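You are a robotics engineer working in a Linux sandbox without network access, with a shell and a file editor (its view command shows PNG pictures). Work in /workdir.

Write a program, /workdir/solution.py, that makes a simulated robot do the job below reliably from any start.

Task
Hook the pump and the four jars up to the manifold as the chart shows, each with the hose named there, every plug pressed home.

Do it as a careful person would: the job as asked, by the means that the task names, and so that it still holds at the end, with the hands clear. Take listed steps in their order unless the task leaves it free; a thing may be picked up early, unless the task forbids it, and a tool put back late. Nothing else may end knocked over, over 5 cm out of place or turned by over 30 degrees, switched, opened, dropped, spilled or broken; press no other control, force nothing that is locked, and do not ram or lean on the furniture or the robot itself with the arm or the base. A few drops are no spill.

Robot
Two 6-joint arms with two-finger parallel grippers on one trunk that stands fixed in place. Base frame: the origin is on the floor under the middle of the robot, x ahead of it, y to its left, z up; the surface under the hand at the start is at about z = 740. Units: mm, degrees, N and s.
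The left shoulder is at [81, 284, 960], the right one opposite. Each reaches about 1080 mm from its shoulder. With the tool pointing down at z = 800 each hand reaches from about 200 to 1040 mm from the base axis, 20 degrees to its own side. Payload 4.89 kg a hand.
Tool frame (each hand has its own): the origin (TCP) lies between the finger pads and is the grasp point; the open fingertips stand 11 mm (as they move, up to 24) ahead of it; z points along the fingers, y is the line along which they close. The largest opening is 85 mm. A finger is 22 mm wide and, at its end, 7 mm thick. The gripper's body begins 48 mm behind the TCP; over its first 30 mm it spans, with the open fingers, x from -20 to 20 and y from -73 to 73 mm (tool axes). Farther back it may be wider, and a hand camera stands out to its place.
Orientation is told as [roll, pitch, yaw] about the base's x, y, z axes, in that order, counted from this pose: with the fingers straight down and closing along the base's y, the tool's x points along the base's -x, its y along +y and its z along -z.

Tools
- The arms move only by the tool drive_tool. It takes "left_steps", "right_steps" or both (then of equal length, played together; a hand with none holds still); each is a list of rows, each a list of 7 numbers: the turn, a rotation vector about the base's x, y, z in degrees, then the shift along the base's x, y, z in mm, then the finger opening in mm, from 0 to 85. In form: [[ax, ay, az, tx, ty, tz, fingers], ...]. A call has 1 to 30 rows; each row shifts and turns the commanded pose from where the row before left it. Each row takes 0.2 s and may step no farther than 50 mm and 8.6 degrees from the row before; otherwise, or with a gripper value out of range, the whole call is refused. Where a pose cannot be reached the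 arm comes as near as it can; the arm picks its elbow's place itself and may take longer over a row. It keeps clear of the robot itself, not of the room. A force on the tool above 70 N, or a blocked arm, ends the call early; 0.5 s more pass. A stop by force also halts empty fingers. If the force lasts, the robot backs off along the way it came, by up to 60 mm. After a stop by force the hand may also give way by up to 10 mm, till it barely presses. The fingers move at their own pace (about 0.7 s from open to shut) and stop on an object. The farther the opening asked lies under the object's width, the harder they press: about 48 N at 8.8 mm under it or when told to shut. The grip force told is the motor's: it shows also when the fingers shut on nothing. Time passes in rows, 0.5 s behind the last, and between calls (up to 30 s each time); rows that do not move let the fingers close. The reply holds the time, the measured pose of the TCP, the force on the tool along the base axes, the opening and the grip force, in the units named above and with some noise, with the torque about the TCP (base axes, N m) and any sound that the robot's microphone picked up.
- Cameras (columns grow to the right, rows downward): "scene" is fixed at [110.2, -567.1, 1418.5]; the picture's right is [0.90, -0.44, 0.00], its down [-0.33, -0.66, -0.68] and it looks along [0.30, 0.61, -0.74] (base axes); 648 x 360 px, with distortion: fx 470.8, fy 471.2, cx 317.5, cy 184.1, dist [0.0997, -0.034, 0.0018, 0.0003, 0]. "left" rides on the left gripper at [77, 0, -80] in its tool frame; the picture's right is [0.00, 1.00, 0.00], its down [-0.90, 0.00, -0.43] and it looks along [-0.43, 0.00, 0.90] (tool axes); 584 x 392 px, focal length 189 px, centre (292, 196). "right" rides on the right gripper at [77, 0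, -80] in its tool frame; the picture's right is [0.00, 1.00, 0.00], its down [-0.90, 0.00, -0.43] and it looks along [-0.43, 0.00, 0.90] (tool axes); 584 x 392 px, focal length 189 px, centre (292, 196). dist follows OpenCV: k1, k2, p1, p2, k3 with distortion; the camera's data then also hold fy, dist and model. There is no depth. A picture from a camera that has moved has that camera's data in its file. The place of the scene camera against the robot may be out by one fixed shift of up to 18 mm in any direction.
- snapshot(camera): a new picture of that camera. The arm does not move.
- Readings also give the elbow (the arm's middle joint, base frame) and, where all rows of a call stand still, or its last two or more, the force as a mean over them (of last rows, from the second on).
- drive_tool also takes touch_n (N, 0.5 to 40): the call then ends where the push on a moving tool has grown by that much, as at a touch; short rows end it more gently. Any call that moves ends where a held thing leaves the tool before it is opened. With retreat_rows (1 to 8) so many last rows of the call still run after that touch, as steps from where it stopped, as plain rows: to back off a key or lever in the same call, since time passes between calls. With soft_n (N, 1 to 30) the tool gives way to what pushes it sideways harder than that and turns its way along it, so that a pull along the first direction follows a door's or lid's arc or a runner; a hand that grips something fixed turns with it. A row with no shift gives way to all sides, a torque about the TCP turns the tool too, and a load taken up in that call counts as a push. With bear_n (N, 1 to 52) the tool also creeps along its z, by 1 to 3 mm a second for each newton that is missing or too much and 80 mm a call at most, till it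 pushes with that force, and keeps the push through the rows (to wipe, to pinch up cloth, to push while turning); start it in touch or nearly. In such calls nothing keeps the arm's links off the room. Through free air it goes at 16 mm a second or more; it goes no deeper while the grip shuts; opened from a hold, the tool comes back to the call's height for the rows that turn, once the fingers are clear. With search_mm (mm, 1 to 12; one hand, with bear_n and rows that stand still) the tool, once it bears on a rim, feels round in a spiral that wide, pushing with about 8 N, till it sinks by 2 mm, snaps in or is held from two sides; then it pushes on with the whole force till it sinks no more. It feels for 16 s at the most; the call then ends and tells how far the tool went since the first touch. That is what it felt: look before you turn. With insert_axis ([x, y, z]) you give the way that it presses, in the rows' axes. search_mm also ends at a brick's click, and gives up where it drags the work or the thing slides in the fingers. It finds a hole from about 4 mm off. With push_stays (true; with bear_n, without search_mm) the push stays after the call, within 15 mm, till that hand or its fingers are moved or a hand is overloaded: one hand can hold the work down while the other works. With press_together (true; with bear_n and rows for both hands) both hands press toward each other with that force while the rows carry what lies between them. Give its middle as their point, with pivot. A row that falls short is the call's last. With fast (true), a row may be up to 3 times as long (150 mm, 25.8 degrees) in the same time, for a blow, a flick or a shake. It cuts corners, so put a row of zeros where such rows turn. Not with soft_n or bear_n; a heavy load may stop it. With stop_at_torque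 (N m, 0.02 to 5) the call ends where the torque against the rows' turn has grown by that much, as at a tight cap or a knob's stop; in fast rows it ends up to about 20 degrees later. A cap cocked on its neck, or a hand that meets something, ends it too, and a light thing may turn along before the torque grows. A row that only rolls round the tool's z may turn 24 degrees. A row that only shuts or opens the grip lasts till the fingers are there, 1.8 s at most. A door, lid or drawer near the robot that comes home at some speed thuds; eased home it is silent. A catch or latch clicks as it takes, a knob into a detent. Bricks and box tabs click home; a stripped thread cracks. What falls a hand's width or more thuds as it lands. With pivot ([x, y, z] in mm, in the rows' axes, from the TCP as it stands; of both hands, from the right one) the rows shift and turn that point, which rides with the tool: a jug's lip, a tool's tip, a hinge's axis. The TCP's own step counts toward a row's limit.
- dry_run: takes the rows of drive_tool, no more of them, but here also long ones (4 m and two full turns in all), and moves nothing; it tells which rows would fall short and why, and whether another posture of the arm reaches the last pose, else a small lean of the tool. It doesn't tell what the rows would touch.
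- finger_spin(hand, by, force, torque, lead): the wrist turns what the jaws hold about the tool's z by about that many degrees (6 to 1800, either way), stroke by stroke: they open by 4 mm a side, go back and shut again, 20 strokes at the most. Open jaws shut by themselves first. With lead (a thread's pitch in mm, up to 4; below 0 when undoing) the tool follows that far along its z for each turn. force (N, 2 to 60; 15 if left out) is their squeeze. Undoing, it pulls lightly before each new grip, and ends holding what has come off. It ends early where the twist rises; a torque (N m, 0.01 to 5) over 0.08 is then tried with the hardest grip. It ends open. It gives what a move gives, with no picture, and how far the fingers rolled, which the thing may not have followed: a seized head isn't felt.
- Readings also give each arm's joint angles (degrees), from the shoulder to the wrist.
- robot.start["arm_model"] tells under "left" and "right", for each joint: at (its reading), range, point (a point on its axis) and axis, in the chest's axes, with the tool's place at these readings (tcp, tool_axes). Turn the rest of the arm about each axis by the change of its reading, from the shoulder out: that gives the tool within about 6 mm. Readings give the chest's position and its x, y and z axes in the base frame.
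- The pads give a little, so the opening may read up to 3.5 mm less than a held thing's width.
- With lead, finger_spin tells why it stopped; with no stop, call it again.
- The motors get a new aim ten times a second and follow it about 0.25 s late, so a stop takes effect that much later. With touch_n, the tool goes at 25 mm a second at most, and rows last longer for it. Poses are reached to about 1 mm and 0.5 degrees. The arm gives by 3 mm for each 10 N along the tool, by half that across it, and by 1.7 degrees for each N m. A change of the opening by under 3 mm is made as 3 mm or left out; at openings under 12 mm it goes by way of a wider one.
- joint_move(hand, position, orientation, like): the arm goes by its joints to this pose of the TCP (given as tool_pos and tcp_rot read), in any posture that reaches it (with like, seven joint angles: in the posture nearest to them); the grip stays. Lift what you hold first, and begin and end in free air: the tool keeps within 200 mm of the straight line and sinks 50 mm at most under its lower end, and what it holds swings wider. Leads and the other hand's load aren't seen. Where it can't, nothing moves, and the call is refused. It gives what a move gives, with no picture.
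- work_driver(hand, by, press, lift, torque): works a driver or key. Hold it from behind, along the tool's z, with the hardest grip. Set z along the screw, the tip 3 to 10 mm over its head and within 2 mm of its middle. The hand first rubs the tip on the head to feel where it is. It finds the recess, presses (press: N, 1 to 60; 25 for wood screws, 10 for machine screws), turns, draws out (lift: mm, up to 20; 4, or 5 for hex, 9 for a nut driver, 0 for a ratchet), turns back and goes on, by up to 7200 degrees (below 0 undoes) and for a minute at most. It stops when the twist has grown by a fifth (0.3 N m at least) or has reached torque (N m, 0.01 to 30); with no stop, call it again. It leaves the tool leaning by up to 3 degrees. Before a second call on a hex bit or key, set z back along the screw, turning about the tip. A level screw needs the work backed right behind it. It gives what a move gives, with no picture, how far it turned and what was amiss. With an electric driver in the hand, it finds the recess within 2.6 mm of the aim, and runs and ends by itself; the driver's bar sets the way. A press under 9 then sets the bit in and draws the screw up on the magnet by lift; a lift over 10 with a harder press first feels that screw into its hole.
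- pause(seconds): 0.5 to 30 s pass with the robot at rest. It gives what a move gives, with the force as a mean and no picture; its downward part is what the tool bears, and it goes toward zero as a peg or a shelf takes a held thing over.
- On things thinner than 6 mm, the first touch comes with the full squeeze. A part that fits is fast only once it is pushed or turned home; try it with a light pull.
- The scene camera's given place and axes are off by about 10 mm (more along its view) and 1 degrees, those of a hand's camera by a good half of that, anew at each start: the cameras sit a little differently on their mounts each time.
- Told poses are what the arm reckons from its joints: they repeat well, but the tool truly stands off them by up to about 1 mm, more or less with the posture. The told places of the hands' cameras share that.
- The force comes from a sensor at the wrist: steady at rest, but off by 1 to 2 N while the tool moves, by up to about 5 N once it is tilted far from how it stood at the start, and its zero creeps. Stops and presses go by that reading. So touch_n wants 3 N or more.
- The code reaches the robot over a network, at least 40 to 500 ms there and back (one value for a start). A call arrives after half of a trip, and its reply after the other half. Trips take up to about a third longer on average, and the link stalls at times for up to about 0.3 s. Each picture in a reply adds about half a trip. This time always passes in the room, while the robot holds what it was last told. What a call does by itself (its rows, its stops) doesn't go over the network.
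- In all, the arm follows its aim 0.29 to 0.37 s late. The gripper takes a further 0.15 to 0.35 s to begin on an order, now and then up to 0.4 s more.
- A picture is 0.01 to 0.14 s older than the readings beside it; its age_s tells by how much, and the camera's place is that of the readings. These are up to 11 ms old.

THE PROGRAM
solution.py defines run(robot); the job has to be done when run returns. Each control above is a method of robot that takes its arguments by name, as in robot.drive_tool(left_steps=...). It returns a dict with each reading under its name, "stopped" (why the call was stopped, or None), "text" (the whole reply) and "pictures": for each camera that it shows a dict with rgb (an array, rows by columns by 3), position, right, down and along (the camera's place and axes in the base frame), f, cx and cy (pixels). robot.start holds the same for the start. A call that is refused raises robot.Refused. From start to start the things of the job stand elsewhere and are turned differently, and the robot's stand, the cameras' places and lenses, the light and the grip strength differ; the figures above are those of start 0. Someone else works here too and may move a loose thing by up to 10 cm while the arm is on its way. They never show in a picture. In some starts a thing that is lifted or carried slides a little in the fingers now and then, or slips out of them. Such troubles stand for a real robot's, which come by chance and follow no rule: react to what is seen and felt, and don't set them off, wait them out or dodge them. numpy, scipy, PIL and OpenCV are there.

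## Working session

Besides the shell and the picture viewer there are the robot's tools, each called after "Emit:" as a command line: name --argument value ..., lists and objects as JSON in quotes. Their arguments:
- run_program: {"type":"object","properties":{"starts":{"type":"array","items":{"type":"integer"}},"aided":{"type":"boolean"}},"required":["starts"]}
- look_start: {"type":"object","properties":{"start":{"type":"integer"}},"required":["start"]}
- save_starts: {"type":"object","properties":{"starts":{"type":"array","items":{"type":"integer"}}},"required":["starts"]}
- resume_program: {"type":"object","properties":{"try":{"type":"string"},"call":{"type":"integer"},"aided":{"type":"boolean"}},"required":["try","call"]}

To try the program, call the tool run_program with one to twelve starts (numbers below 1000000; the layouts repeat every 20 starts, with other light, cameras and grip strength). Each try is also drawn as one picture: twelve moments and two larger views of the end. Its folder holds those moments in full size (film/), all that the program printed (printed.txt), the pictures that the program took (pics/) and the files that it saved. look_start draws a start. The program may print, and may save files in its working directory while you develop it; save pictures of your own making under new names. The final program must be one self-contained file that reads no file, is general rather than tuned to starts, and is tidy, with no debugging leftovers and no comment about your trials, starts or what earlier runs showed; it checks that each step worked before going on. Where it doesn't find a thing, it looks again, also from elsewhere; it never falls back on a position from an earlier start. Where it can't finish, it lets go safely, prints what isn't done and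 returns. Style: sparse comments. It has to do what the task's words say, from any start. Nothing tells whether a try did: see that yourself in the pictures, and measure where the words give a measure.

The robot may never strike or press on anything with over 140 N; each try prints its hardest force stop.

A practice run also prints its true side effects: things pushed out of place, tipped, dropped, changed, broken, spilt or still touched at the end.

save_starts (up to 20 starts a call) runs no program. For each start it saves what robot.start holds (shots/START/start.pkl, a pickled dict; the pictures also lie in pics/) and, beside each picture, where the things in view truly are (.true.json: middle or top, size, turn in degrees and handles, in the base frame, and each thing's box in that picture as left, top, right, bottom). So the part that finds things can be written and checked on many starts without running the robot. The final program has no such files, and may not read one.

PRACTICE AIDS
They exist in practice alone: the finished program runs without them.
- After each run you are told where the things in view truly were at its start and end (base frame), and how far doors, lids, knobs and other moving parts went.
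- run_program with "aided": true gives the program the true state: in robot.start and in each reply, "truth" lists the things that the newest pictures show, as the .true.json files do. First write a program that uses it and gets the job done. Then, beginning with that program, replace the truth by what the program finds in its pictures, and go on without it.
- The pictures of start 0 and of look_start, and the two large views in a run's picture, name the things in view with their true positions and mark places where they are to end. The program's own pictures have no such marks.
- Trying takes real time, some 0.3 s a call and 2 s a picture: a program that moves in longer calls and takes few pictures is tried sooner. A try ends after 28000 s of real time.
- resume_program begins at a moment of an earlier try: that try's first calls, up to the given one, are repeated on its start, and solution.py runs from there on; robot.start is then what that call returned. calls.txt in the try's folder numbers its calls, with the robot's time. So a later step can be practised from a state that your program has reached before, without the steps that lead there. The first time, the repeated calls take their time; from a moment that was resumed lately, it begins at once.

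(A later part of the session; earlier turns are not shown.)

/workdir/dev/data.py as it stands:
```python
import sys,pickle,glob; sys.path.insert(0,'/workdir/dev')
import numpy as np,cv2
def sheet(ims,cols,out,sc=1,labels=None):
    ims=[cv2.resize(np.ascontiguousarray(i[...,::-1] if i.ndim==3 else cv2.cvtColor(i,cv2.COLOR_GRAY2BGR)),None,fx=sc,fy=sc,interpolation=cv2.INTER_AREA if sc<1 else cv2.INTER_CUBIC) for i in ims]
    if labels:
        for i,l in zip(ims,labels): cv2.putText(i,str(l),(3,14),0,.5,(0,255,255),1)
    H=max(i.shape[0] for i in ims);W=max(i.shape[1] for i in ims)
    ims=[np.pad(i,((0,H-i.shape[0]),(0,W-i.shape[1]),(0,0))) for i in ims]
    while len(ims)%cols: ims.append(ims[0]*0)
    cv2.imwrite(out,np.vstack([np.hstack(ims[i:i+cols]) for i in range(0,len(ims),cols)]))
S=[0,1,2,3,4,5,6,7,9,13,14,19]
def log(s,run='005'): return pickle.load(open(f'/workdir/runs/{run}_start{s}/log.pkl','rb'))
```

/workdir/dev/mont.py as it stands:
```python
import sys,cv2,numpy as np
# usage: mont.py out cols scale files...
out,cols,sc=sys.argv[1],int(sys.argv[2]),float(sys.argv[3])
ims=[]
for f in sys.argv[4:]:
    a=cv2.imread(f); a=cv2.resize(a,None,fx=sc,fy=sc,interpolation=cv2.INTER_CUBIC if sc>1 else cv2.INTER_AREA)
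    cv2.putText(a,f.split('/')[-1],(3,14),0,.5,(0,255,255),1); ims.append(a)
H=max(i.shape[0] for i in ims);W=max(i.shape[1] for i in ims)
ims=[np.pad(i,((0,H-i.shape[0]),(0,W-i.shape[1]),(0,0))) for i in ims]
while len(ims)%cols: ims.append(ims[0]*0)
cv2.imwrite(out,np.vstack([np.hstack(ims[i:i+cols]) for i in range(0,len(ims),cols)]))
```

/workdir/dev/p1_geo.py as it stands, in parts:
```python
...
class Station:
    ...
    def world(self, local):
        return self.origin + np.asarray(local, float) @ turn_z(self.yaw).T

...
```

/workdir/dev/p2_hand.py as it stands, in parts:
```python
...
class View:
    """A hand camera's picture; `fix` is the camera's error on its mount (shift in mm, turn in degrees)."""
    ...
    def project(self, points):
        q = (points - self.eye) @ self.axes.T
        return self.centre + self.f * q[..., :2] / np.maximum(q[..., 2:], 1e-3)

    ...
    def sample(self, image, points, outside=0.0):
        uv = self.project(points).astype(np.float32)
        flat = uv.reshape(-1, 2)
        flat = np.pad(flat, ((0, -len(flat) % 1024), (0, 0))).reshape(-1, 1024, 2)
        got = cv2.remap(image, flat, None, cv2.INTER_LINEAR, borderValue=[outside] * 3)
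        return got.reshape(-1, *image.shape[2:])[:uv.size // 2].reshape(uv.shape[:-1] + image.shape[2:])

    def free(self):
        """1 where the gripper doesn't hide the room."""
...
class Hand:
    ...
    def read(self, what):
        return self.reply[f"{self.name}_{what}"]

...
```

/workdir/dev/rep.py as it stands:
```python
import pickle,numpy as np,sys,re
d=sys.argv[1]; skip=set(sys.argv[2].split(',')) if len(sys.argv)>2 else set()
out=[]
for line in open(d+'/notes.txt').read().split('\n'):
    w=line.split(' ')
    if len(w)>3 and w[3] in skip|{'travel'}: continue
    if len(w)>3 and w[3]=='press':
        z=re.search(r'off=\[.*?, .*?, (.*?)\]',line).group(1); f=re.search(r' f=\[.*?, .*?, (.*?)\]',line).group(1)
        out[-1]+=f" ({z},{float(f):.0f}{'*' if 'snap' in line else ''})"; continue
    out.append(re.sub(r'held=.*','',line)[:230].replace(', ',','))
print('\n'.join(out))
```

```bash
cd /workdir/runs/009_start0; python ../../dev/rep.py . over,lifted,hover,eased,calibrated | tail -22 | head -14; cd pics; python ../../../dev/mont.py /tmp/a.png 3 0.9 $(ls *.png | tail -9); cd ../../009_start4; python ../../dev/rep.py . over,lifted,closed,hover,eased,calibrated,down,pregrasp,shoulder,touch | tail -20; cd pics;  python ../../../dev/mont.py /tmp/b.png 5 0.65 $(ls *.png | tail -45 | head -25)
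```

```text
c399 t803 p83 touch port=beans jar yaw=-35.8 off=[-0.2,0.5,8.2,-0.2,-0.1] f=[0.3,-0.3,-0.9] (8.1,3) (8.1,7) (7.2,11) (5.1,11) (4.7,15) (4.4,20) (3.9,23) (3.5,27) (0.9,26) (-1.2,28*)
c413 t822 p84 seated port=beans jar stopped=None
c424 t864 p87 found colour=red plugs=(([442.1,-40.8,786.4],[-0.33,-0.91,-0.25],0.42),([427.3,-66.7,804.4],[0.41,0.65,-0.64],0.37),([421.0,-78.8,813.7],[0.32,0.75,-0.58],0.35),([408.4,-99.5,835.7],[0.51,0.6
c424 t864 p87 tilts tilts=((525.2,10),(526.9,15),(528.2,5))
c428 t878 p88 pregrasp d=[1.4,3.5,-3.1] h=[2.7,6.2] q=0.38
c429 t881 p88 down stopped=None miss=[-0.12,0.31,-0.32,-0.13,-0.08]
c431 t883 p89 closed opening=0.0 tip=[-4.3,1.0,0.0,-0.6] turn=-16.3 q=0.0 
c431 t883 p89 CRASH text=Traceback (most recent call last):
  File "solution.py",line 1029,in run
    _run(_Spy(robot))
    ~~~~^^^^^^^^^^^^^
  File "solution.py",line 969,in run
    workers[name].hook_up(hose)
    ~~~~~~~~~~~~~~~~~~~~~^^^^^^
c250 t426 p53 seated port=CORN port stopped=None
c263 t468 p56 found colour=green plugs=(([285.2,-77.7,756.4],[-1.0,0.01,0.0],0.84),([285.2,-115.7,756.4],[-1.0,0.01,0.0],0.77))
c263 t468 p56 tilts tilts=((19.3,40),(22.6,45),(25.8,35)) (8.8,5) (8.6,10) (6.2,11) (5.8,15) (4.8,21) (4.7,25) (3.1,28) (0.14,26*)
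c293 t518 p62 seated port=peas jar stopped=None
c306 t556 p65 found colour=green plugs=(([284.6,-122.3,756.4],[-0.99,-0.15,0.0],0.7))
c306 t556 p65 tilts tilts=((2.7,50),(3.3,55),(5.7,45)) (6.8,4) (6.3,7) (4.8,9) (4.3,13) (3.8,17) (2.4,21) (2.2,25) (-2.1,23*)
c338 t609 p71 seated port=PEAS port stopped=None
c349 t631 p74 found colour=red plugs=(([284.0,-193.4,756.4],[-1.0,0.0,0.0],0.84),([284.1,-155.7,756.4],[-1.0,0.0,0.0],0.8))
c349 t631 p74 tilts tilts=((9.5,55),(9.6,50),(10.8,60)) (9.2,3) (9.2,7) (7.5,9) (6.6,12) (5.5,15) (5.4,20) (4.4,22) (4.4,26) (4.2,32) (6.2,6) (6.0,10) (5.9,14) (5.7,19) (5.4,23) (5.3,27) (5.1,32) (5.0,36) (5.0,40) (1.1,40*)
c398 t722 p82 seated port=beans jar stopped=None
c409 t757 p85 found colour=red plugs=(([440.4,-20.8,768.0],[-0.14,-0.44,-0.89],0.54),([437.4,-22.8,781.9],[0.42,0.5,-0.76],0.37),([432.0,-37.0,781.5],[0.18,0.65,0.74],0.35))
c409 t757 p85 tilts tilts=((8.3,50),(8.3,45),(8.7,40)) (10.0,4) (8.8,8) (6.6,8) (6.2,12) (5.5,16) (5.2,21) (4.2,24) (3.5,28) (-0.13,26*)
c441 t819 p91 seated port=BEANS port stopped=stopped in row 5 (right hand): the force on the tool changed by as much as was asked; the commanded pose now lies on the row's line,as far along as the tool got
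c452 t842 p94 found colour=blue plugs=(([283.9,-271.1,756.4],[-1.0,0.01,0.0],0.78),([283.9,-233.4,756.4],[-1.0,-0.0,0.0],0.73))
c452 t842 p94 tilts tilts=((9.4,55),(10.2,50),(10.8,60)) (9.4,4) (9.1,8) (8.1,13) (5.6,13) (5.4,17) (4.8,22) (4.1,26) (3.1,30) (3.1,33) (4.9,4) (4.6,10) (4.2,14) (4.0,19) (3.8,22) (3.5,28) (3.4,33) (3.3,37) (-1.0,35*)
c500 t918 p102 seated port=apple jar stopped=None
c511 t952 p105 found colour=blue plugs=(([367.8,-164.3,757.0],[-0.66,-0.73,-0.17],0.75))
c511 t952 p105 tilts tilts=((5.7,45),(6.6,50),(7.8,40)) (9.9,4) (9.2,7) (8.2,11) (6.4,12) (6.2,17) (5.3,23) (4.2,27) (3.9,33) (6.2,6) (6.0,13) (5.8,18) (5.7,22) (4.7,28) (4.6,32) (0.86,31*)
c557 t1017 p113 seated port=APPLE port stopped=None
```

View /tmp/a.png

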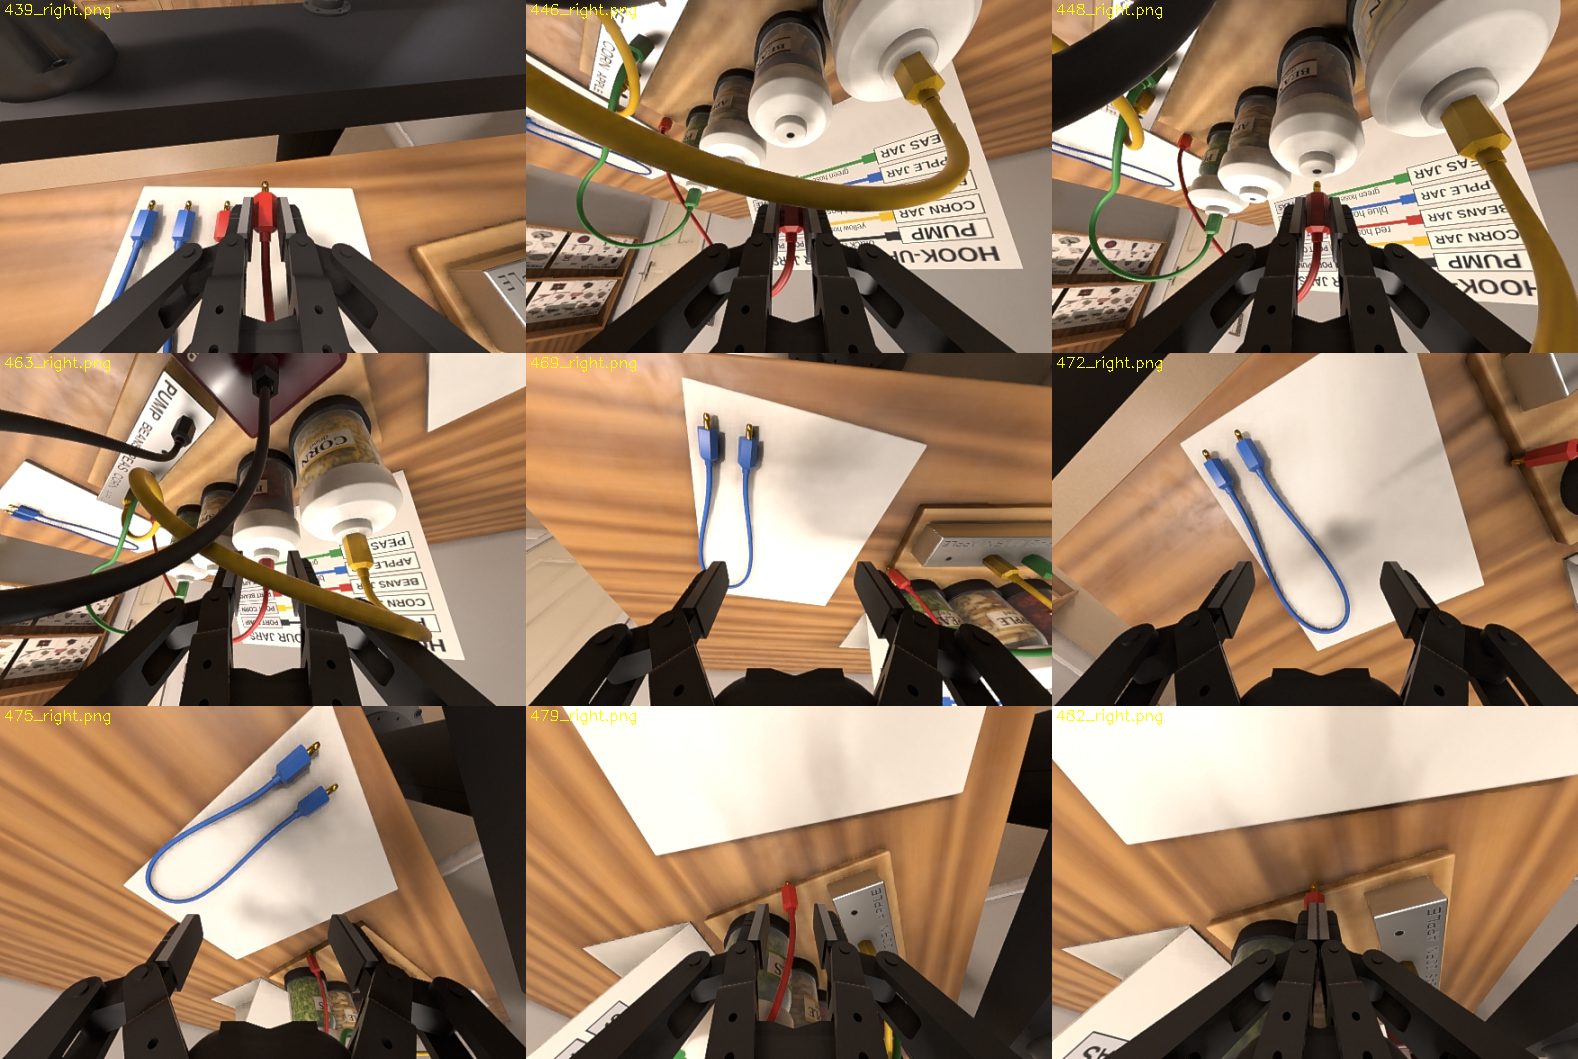

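View /tmp/b.png

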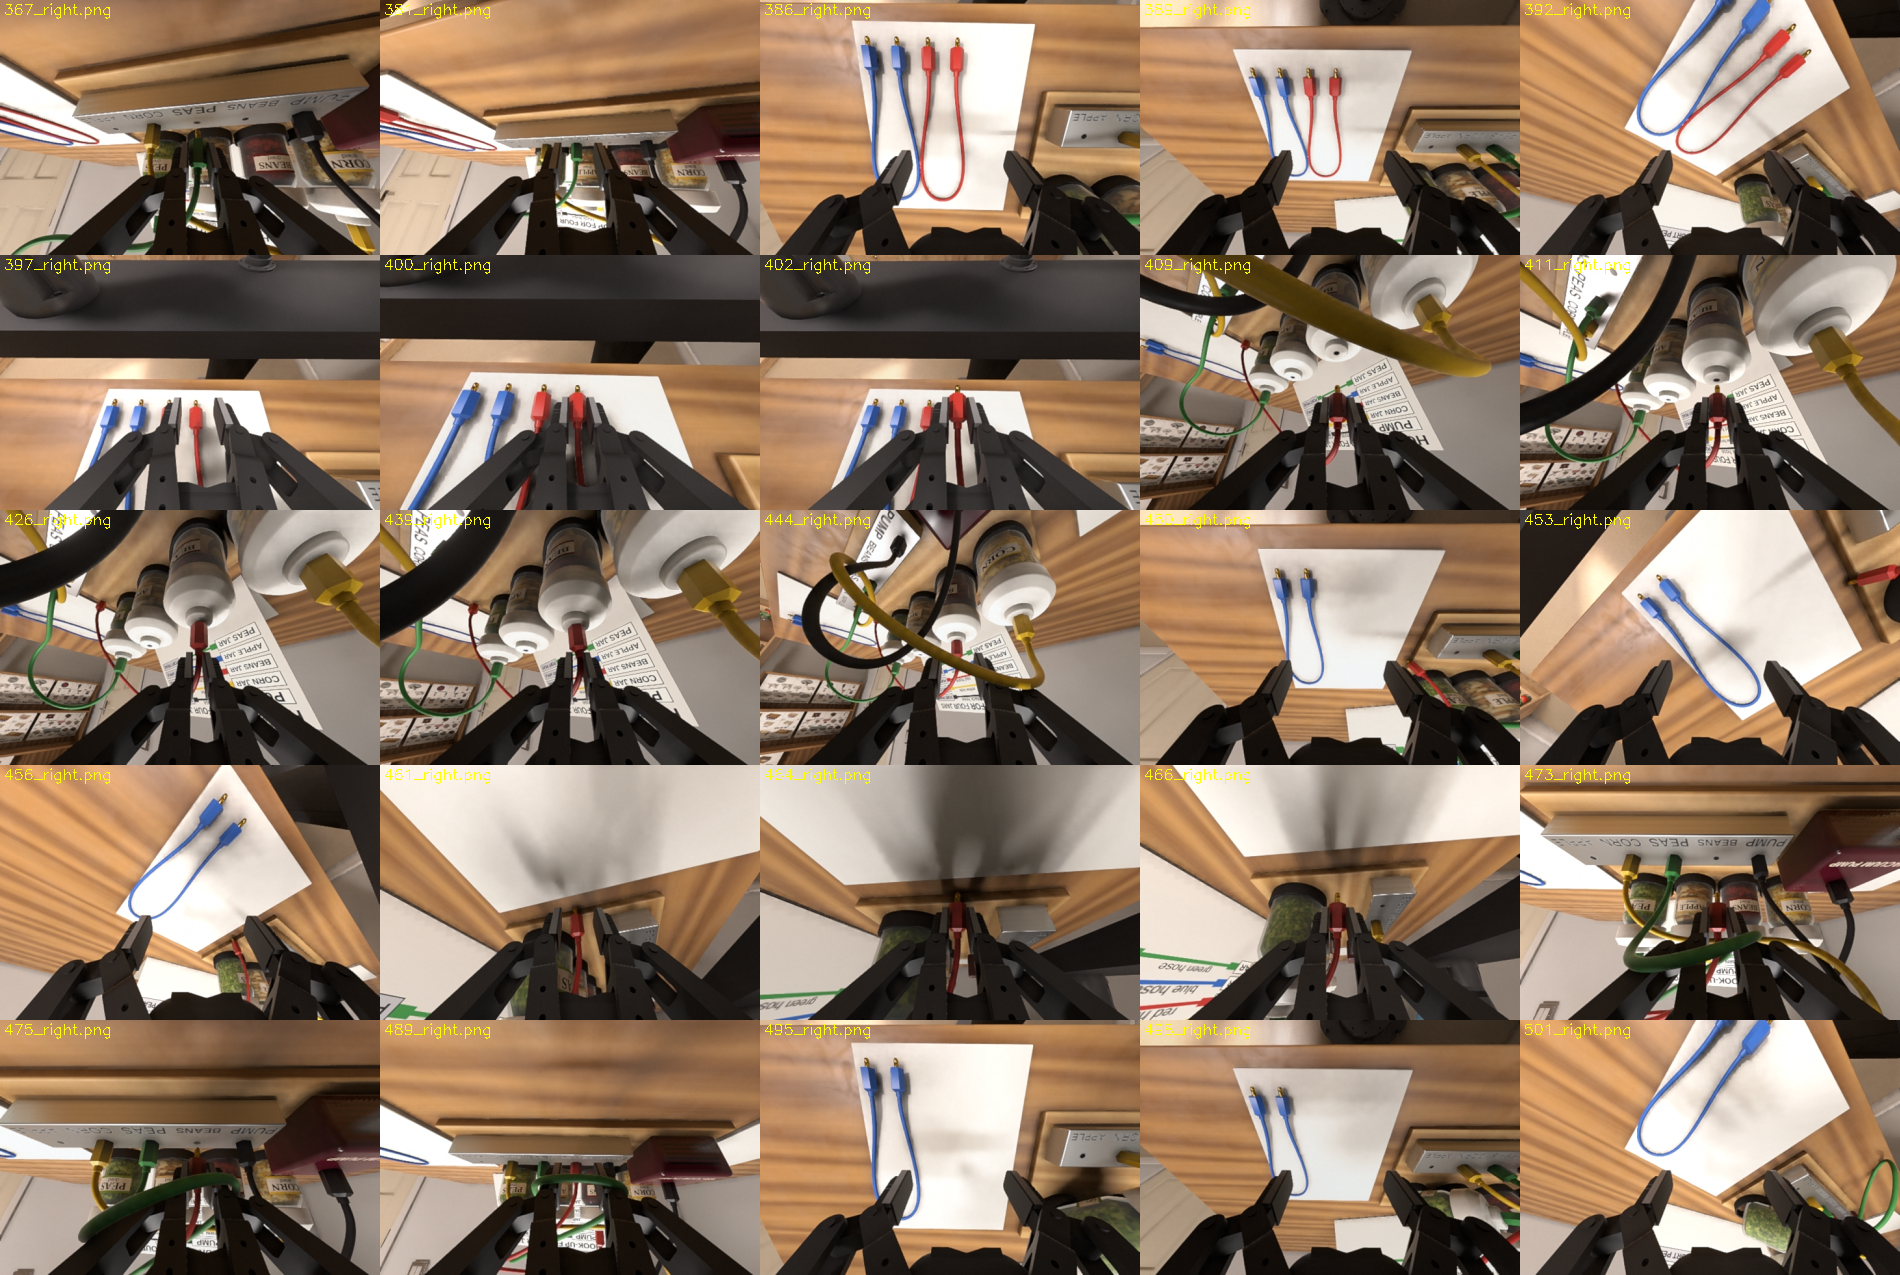

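```bash
cd /workdir/dev; python - <<'E'
from data import *
import json
names=set()
for s in S:
    for l in log(s): names|={t['name'] for t in l['truth']}
print(names)
exec(''.join(open(f'/workdir/dev/{p}.py').read() for p in ('p1_geo','p2_hand','p3_station','p4_plug')))
FIX=pickle.load(open('/tmp/fix.pkl','rb')); ims=[]
for s in S:
    fix,o,yaw=FIX[s,'right']; st=Station(o,yaw)
    l=[l for l in log(s) if l['tag']=='cal' and l['hand']=='right'][1]
    v=View(l['pic'],l['pose'],l['op'],fix); im=v.rgb.copy()
    for y in (-260,0,260):
        u=v.project(st.world([[125,y,0],[125+.398*320,y,320]])).astype(int); cv2.line(im,tuple(u[0]),tuple(u[1]),(0,0,255),1)
    u=v.project(st.world([[125,-260,0],[125,260,0]])).astype(int); cv2.line(im,tuple(u[0]),tuple(u[1]),(0,0,255),1)
    ims.append(im[40:392,0:400])
sheet(ims,4,'/tmp/a.png',1,S)
E
```

```text
{'peas jar with adapter', 'red hose plug', 'blue hose plug', 'green hose plug', 'short hose board', 'black hose plug', 'apple jar with adapter', 'corn jar with adapter', 'beans jar with adapter', 'green hose', 'yellow hose', 'red hose', 'jar vacuum station', 'blue hose', 'black hose', 'yellow hose plug', 'long hose board'}
```

View /tmp/a.png

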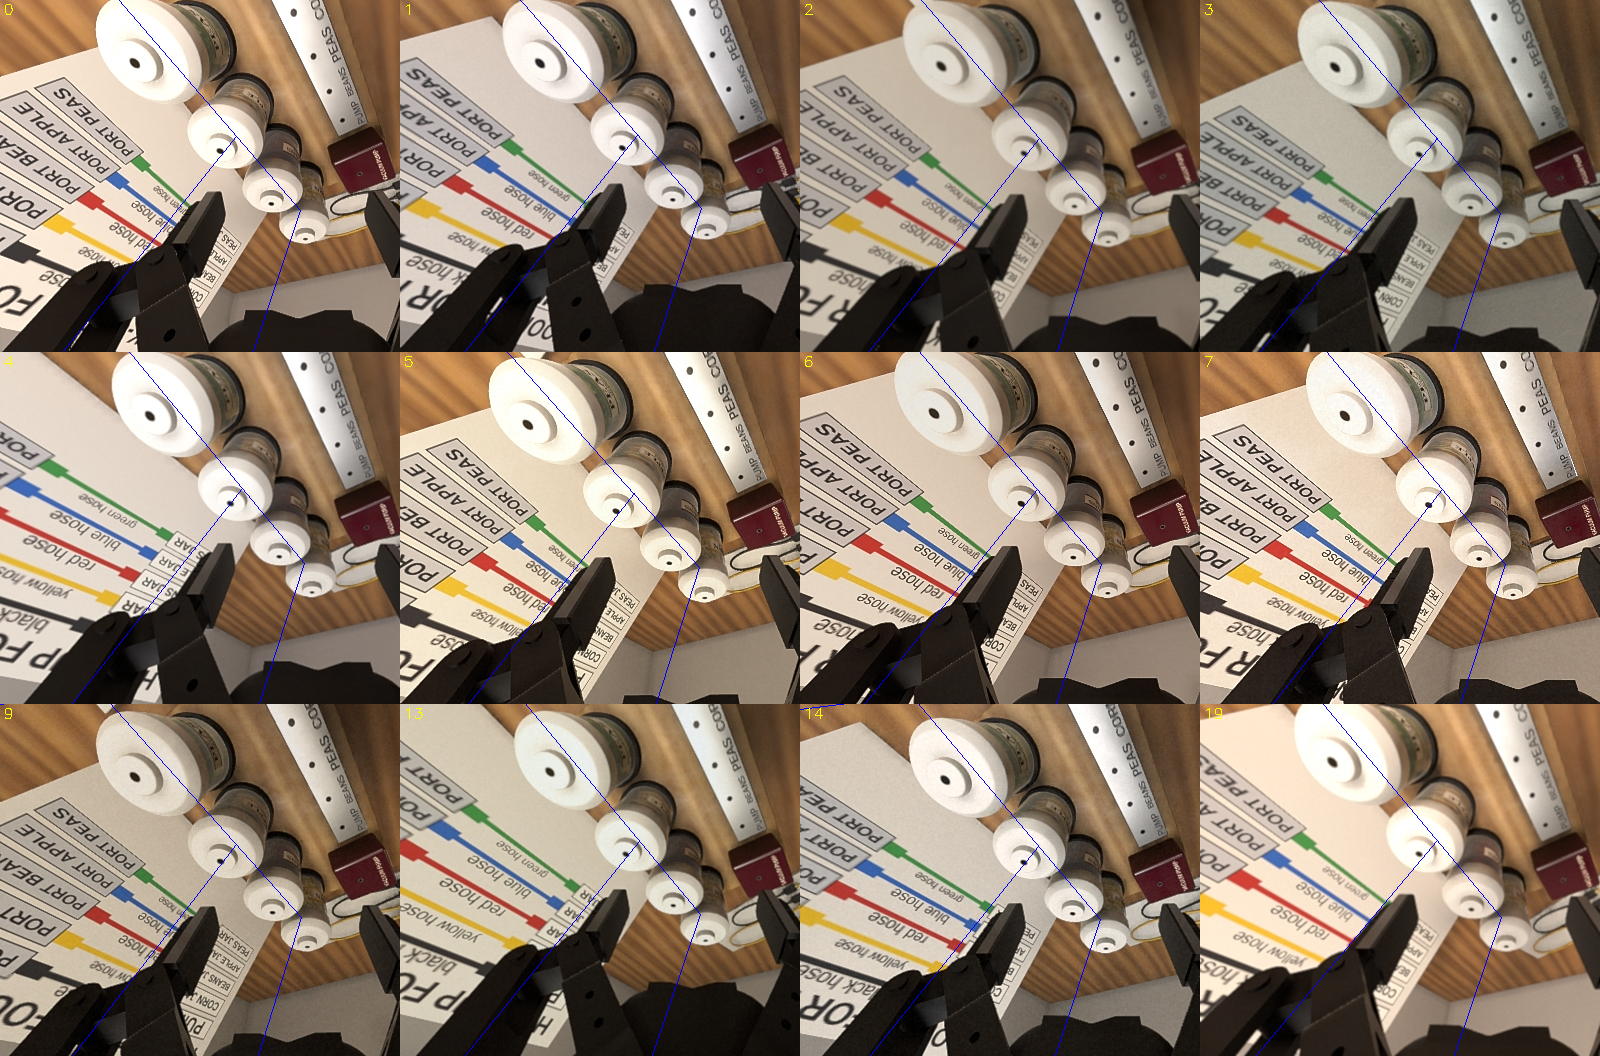

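```bash
cd /workdir/dev; python - <<'E'
from data import *
exec(''.join(open(f'/workdir/dev/{p}.py').read() for p in ('p1_geo','p2_hand','p3_station','p4_plug')))
from scipy.optimize import minimize
FIX=pickle.load(open('/tmp/fix.pkl','rb')); ims=[]
for s in S:
    fix,o,yaw=FIX[s,'right']; st=Station(o,yaw)
    L=[l for l in log(s) if l['tag'] in('cal','over') and l['hand']=='right'][:5]
    vs=[View(l['pic'],l['pose'],l['op'],fix) for l in L]; fr=[v.free() for v in vs]
    def tex(x,y,z,i):
        P=st.world(np.stack([x[0]+x[1]*(z-180)/100+x[2]*y/100,y,z],-1)); return vs[i].sample(vs[i].rgb.astype('f4'),P),vs[i].sample(fr[i],P)
    z,y=np.mgrid[260:110:-3,120:-200:-3].astype(float)
    def cost(x):
        T=[tex(x,y,z,i) for i in range(len(vs))]; G=[cv2.GaussianBlur(t.mean(-1),(0,0),1)-cv2.GaussianBlur(t.mean(-1),(0,0),5) for t,_ in T]; M=[cv2.erode(m,np.ones((7,7)))>.9 for _,m in T]
        c=[]
        for i in range(len(vs)):
            for j in range(i):
                m=M[i]&M[j]
                if m.sum()>500: c.append(np.corrcoef(G[i][m],G[j][m])[0,1]*m.sum()/m.size)
        return -np.sum(c)
    b=min(((cost([a,sl,r]),a,sl,r) for a in range(170,260,8) for sl in (20,30,40) for r in (-16,-8,0,8,16)))
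    x=minimize(cost,b[1:],method='Nelder-Mead',options=dict(maxfev=80,initial_simplex=np.array(b[1:])+np.vstack([np.zeros(3),np.eye(3)*4]))); print(s,x.x.round(1),round(x.fun,2))
    z,y=np.mgrid[360:0:-2,400:-440:-2].astype(float); im=tex(x.x,y,z,0)[0].astype('u1').copy()
    for yy in (-300,-200,0,200,300): cv2.line(im,((400-yy)//2,0),((400-yy)//2,180),(0,0,255),1)
    cv2.line(im,(0,20),(420,20),(0,0,255),1); ims.append(im)
sheet(ims,3,'/tmp/a.png',1,S)
E
```

```text
0 [271.7  57.4  12.1] -2.26
1 [280.7  67.3   0.3] -1.39
2 [274.5  56.5  -0.7] -1.54
3 [306.8  55.   -3.6] -2.71
4 [268.9  54.  -19.2] -2.19
5 [276.9  52.9  12.9] -2.92
6 [266.9  55.8   2.4] -2.31
7 [281.2  57.6   4.2] -2.24
9 [262.4  53.6   0.6] -1.64
13 [249.9  31.6  -6.6] -1.0
14 [270.6  57.4 -14.4] -2.51
19 [258.8  45.6  -5.6] -2.59
```

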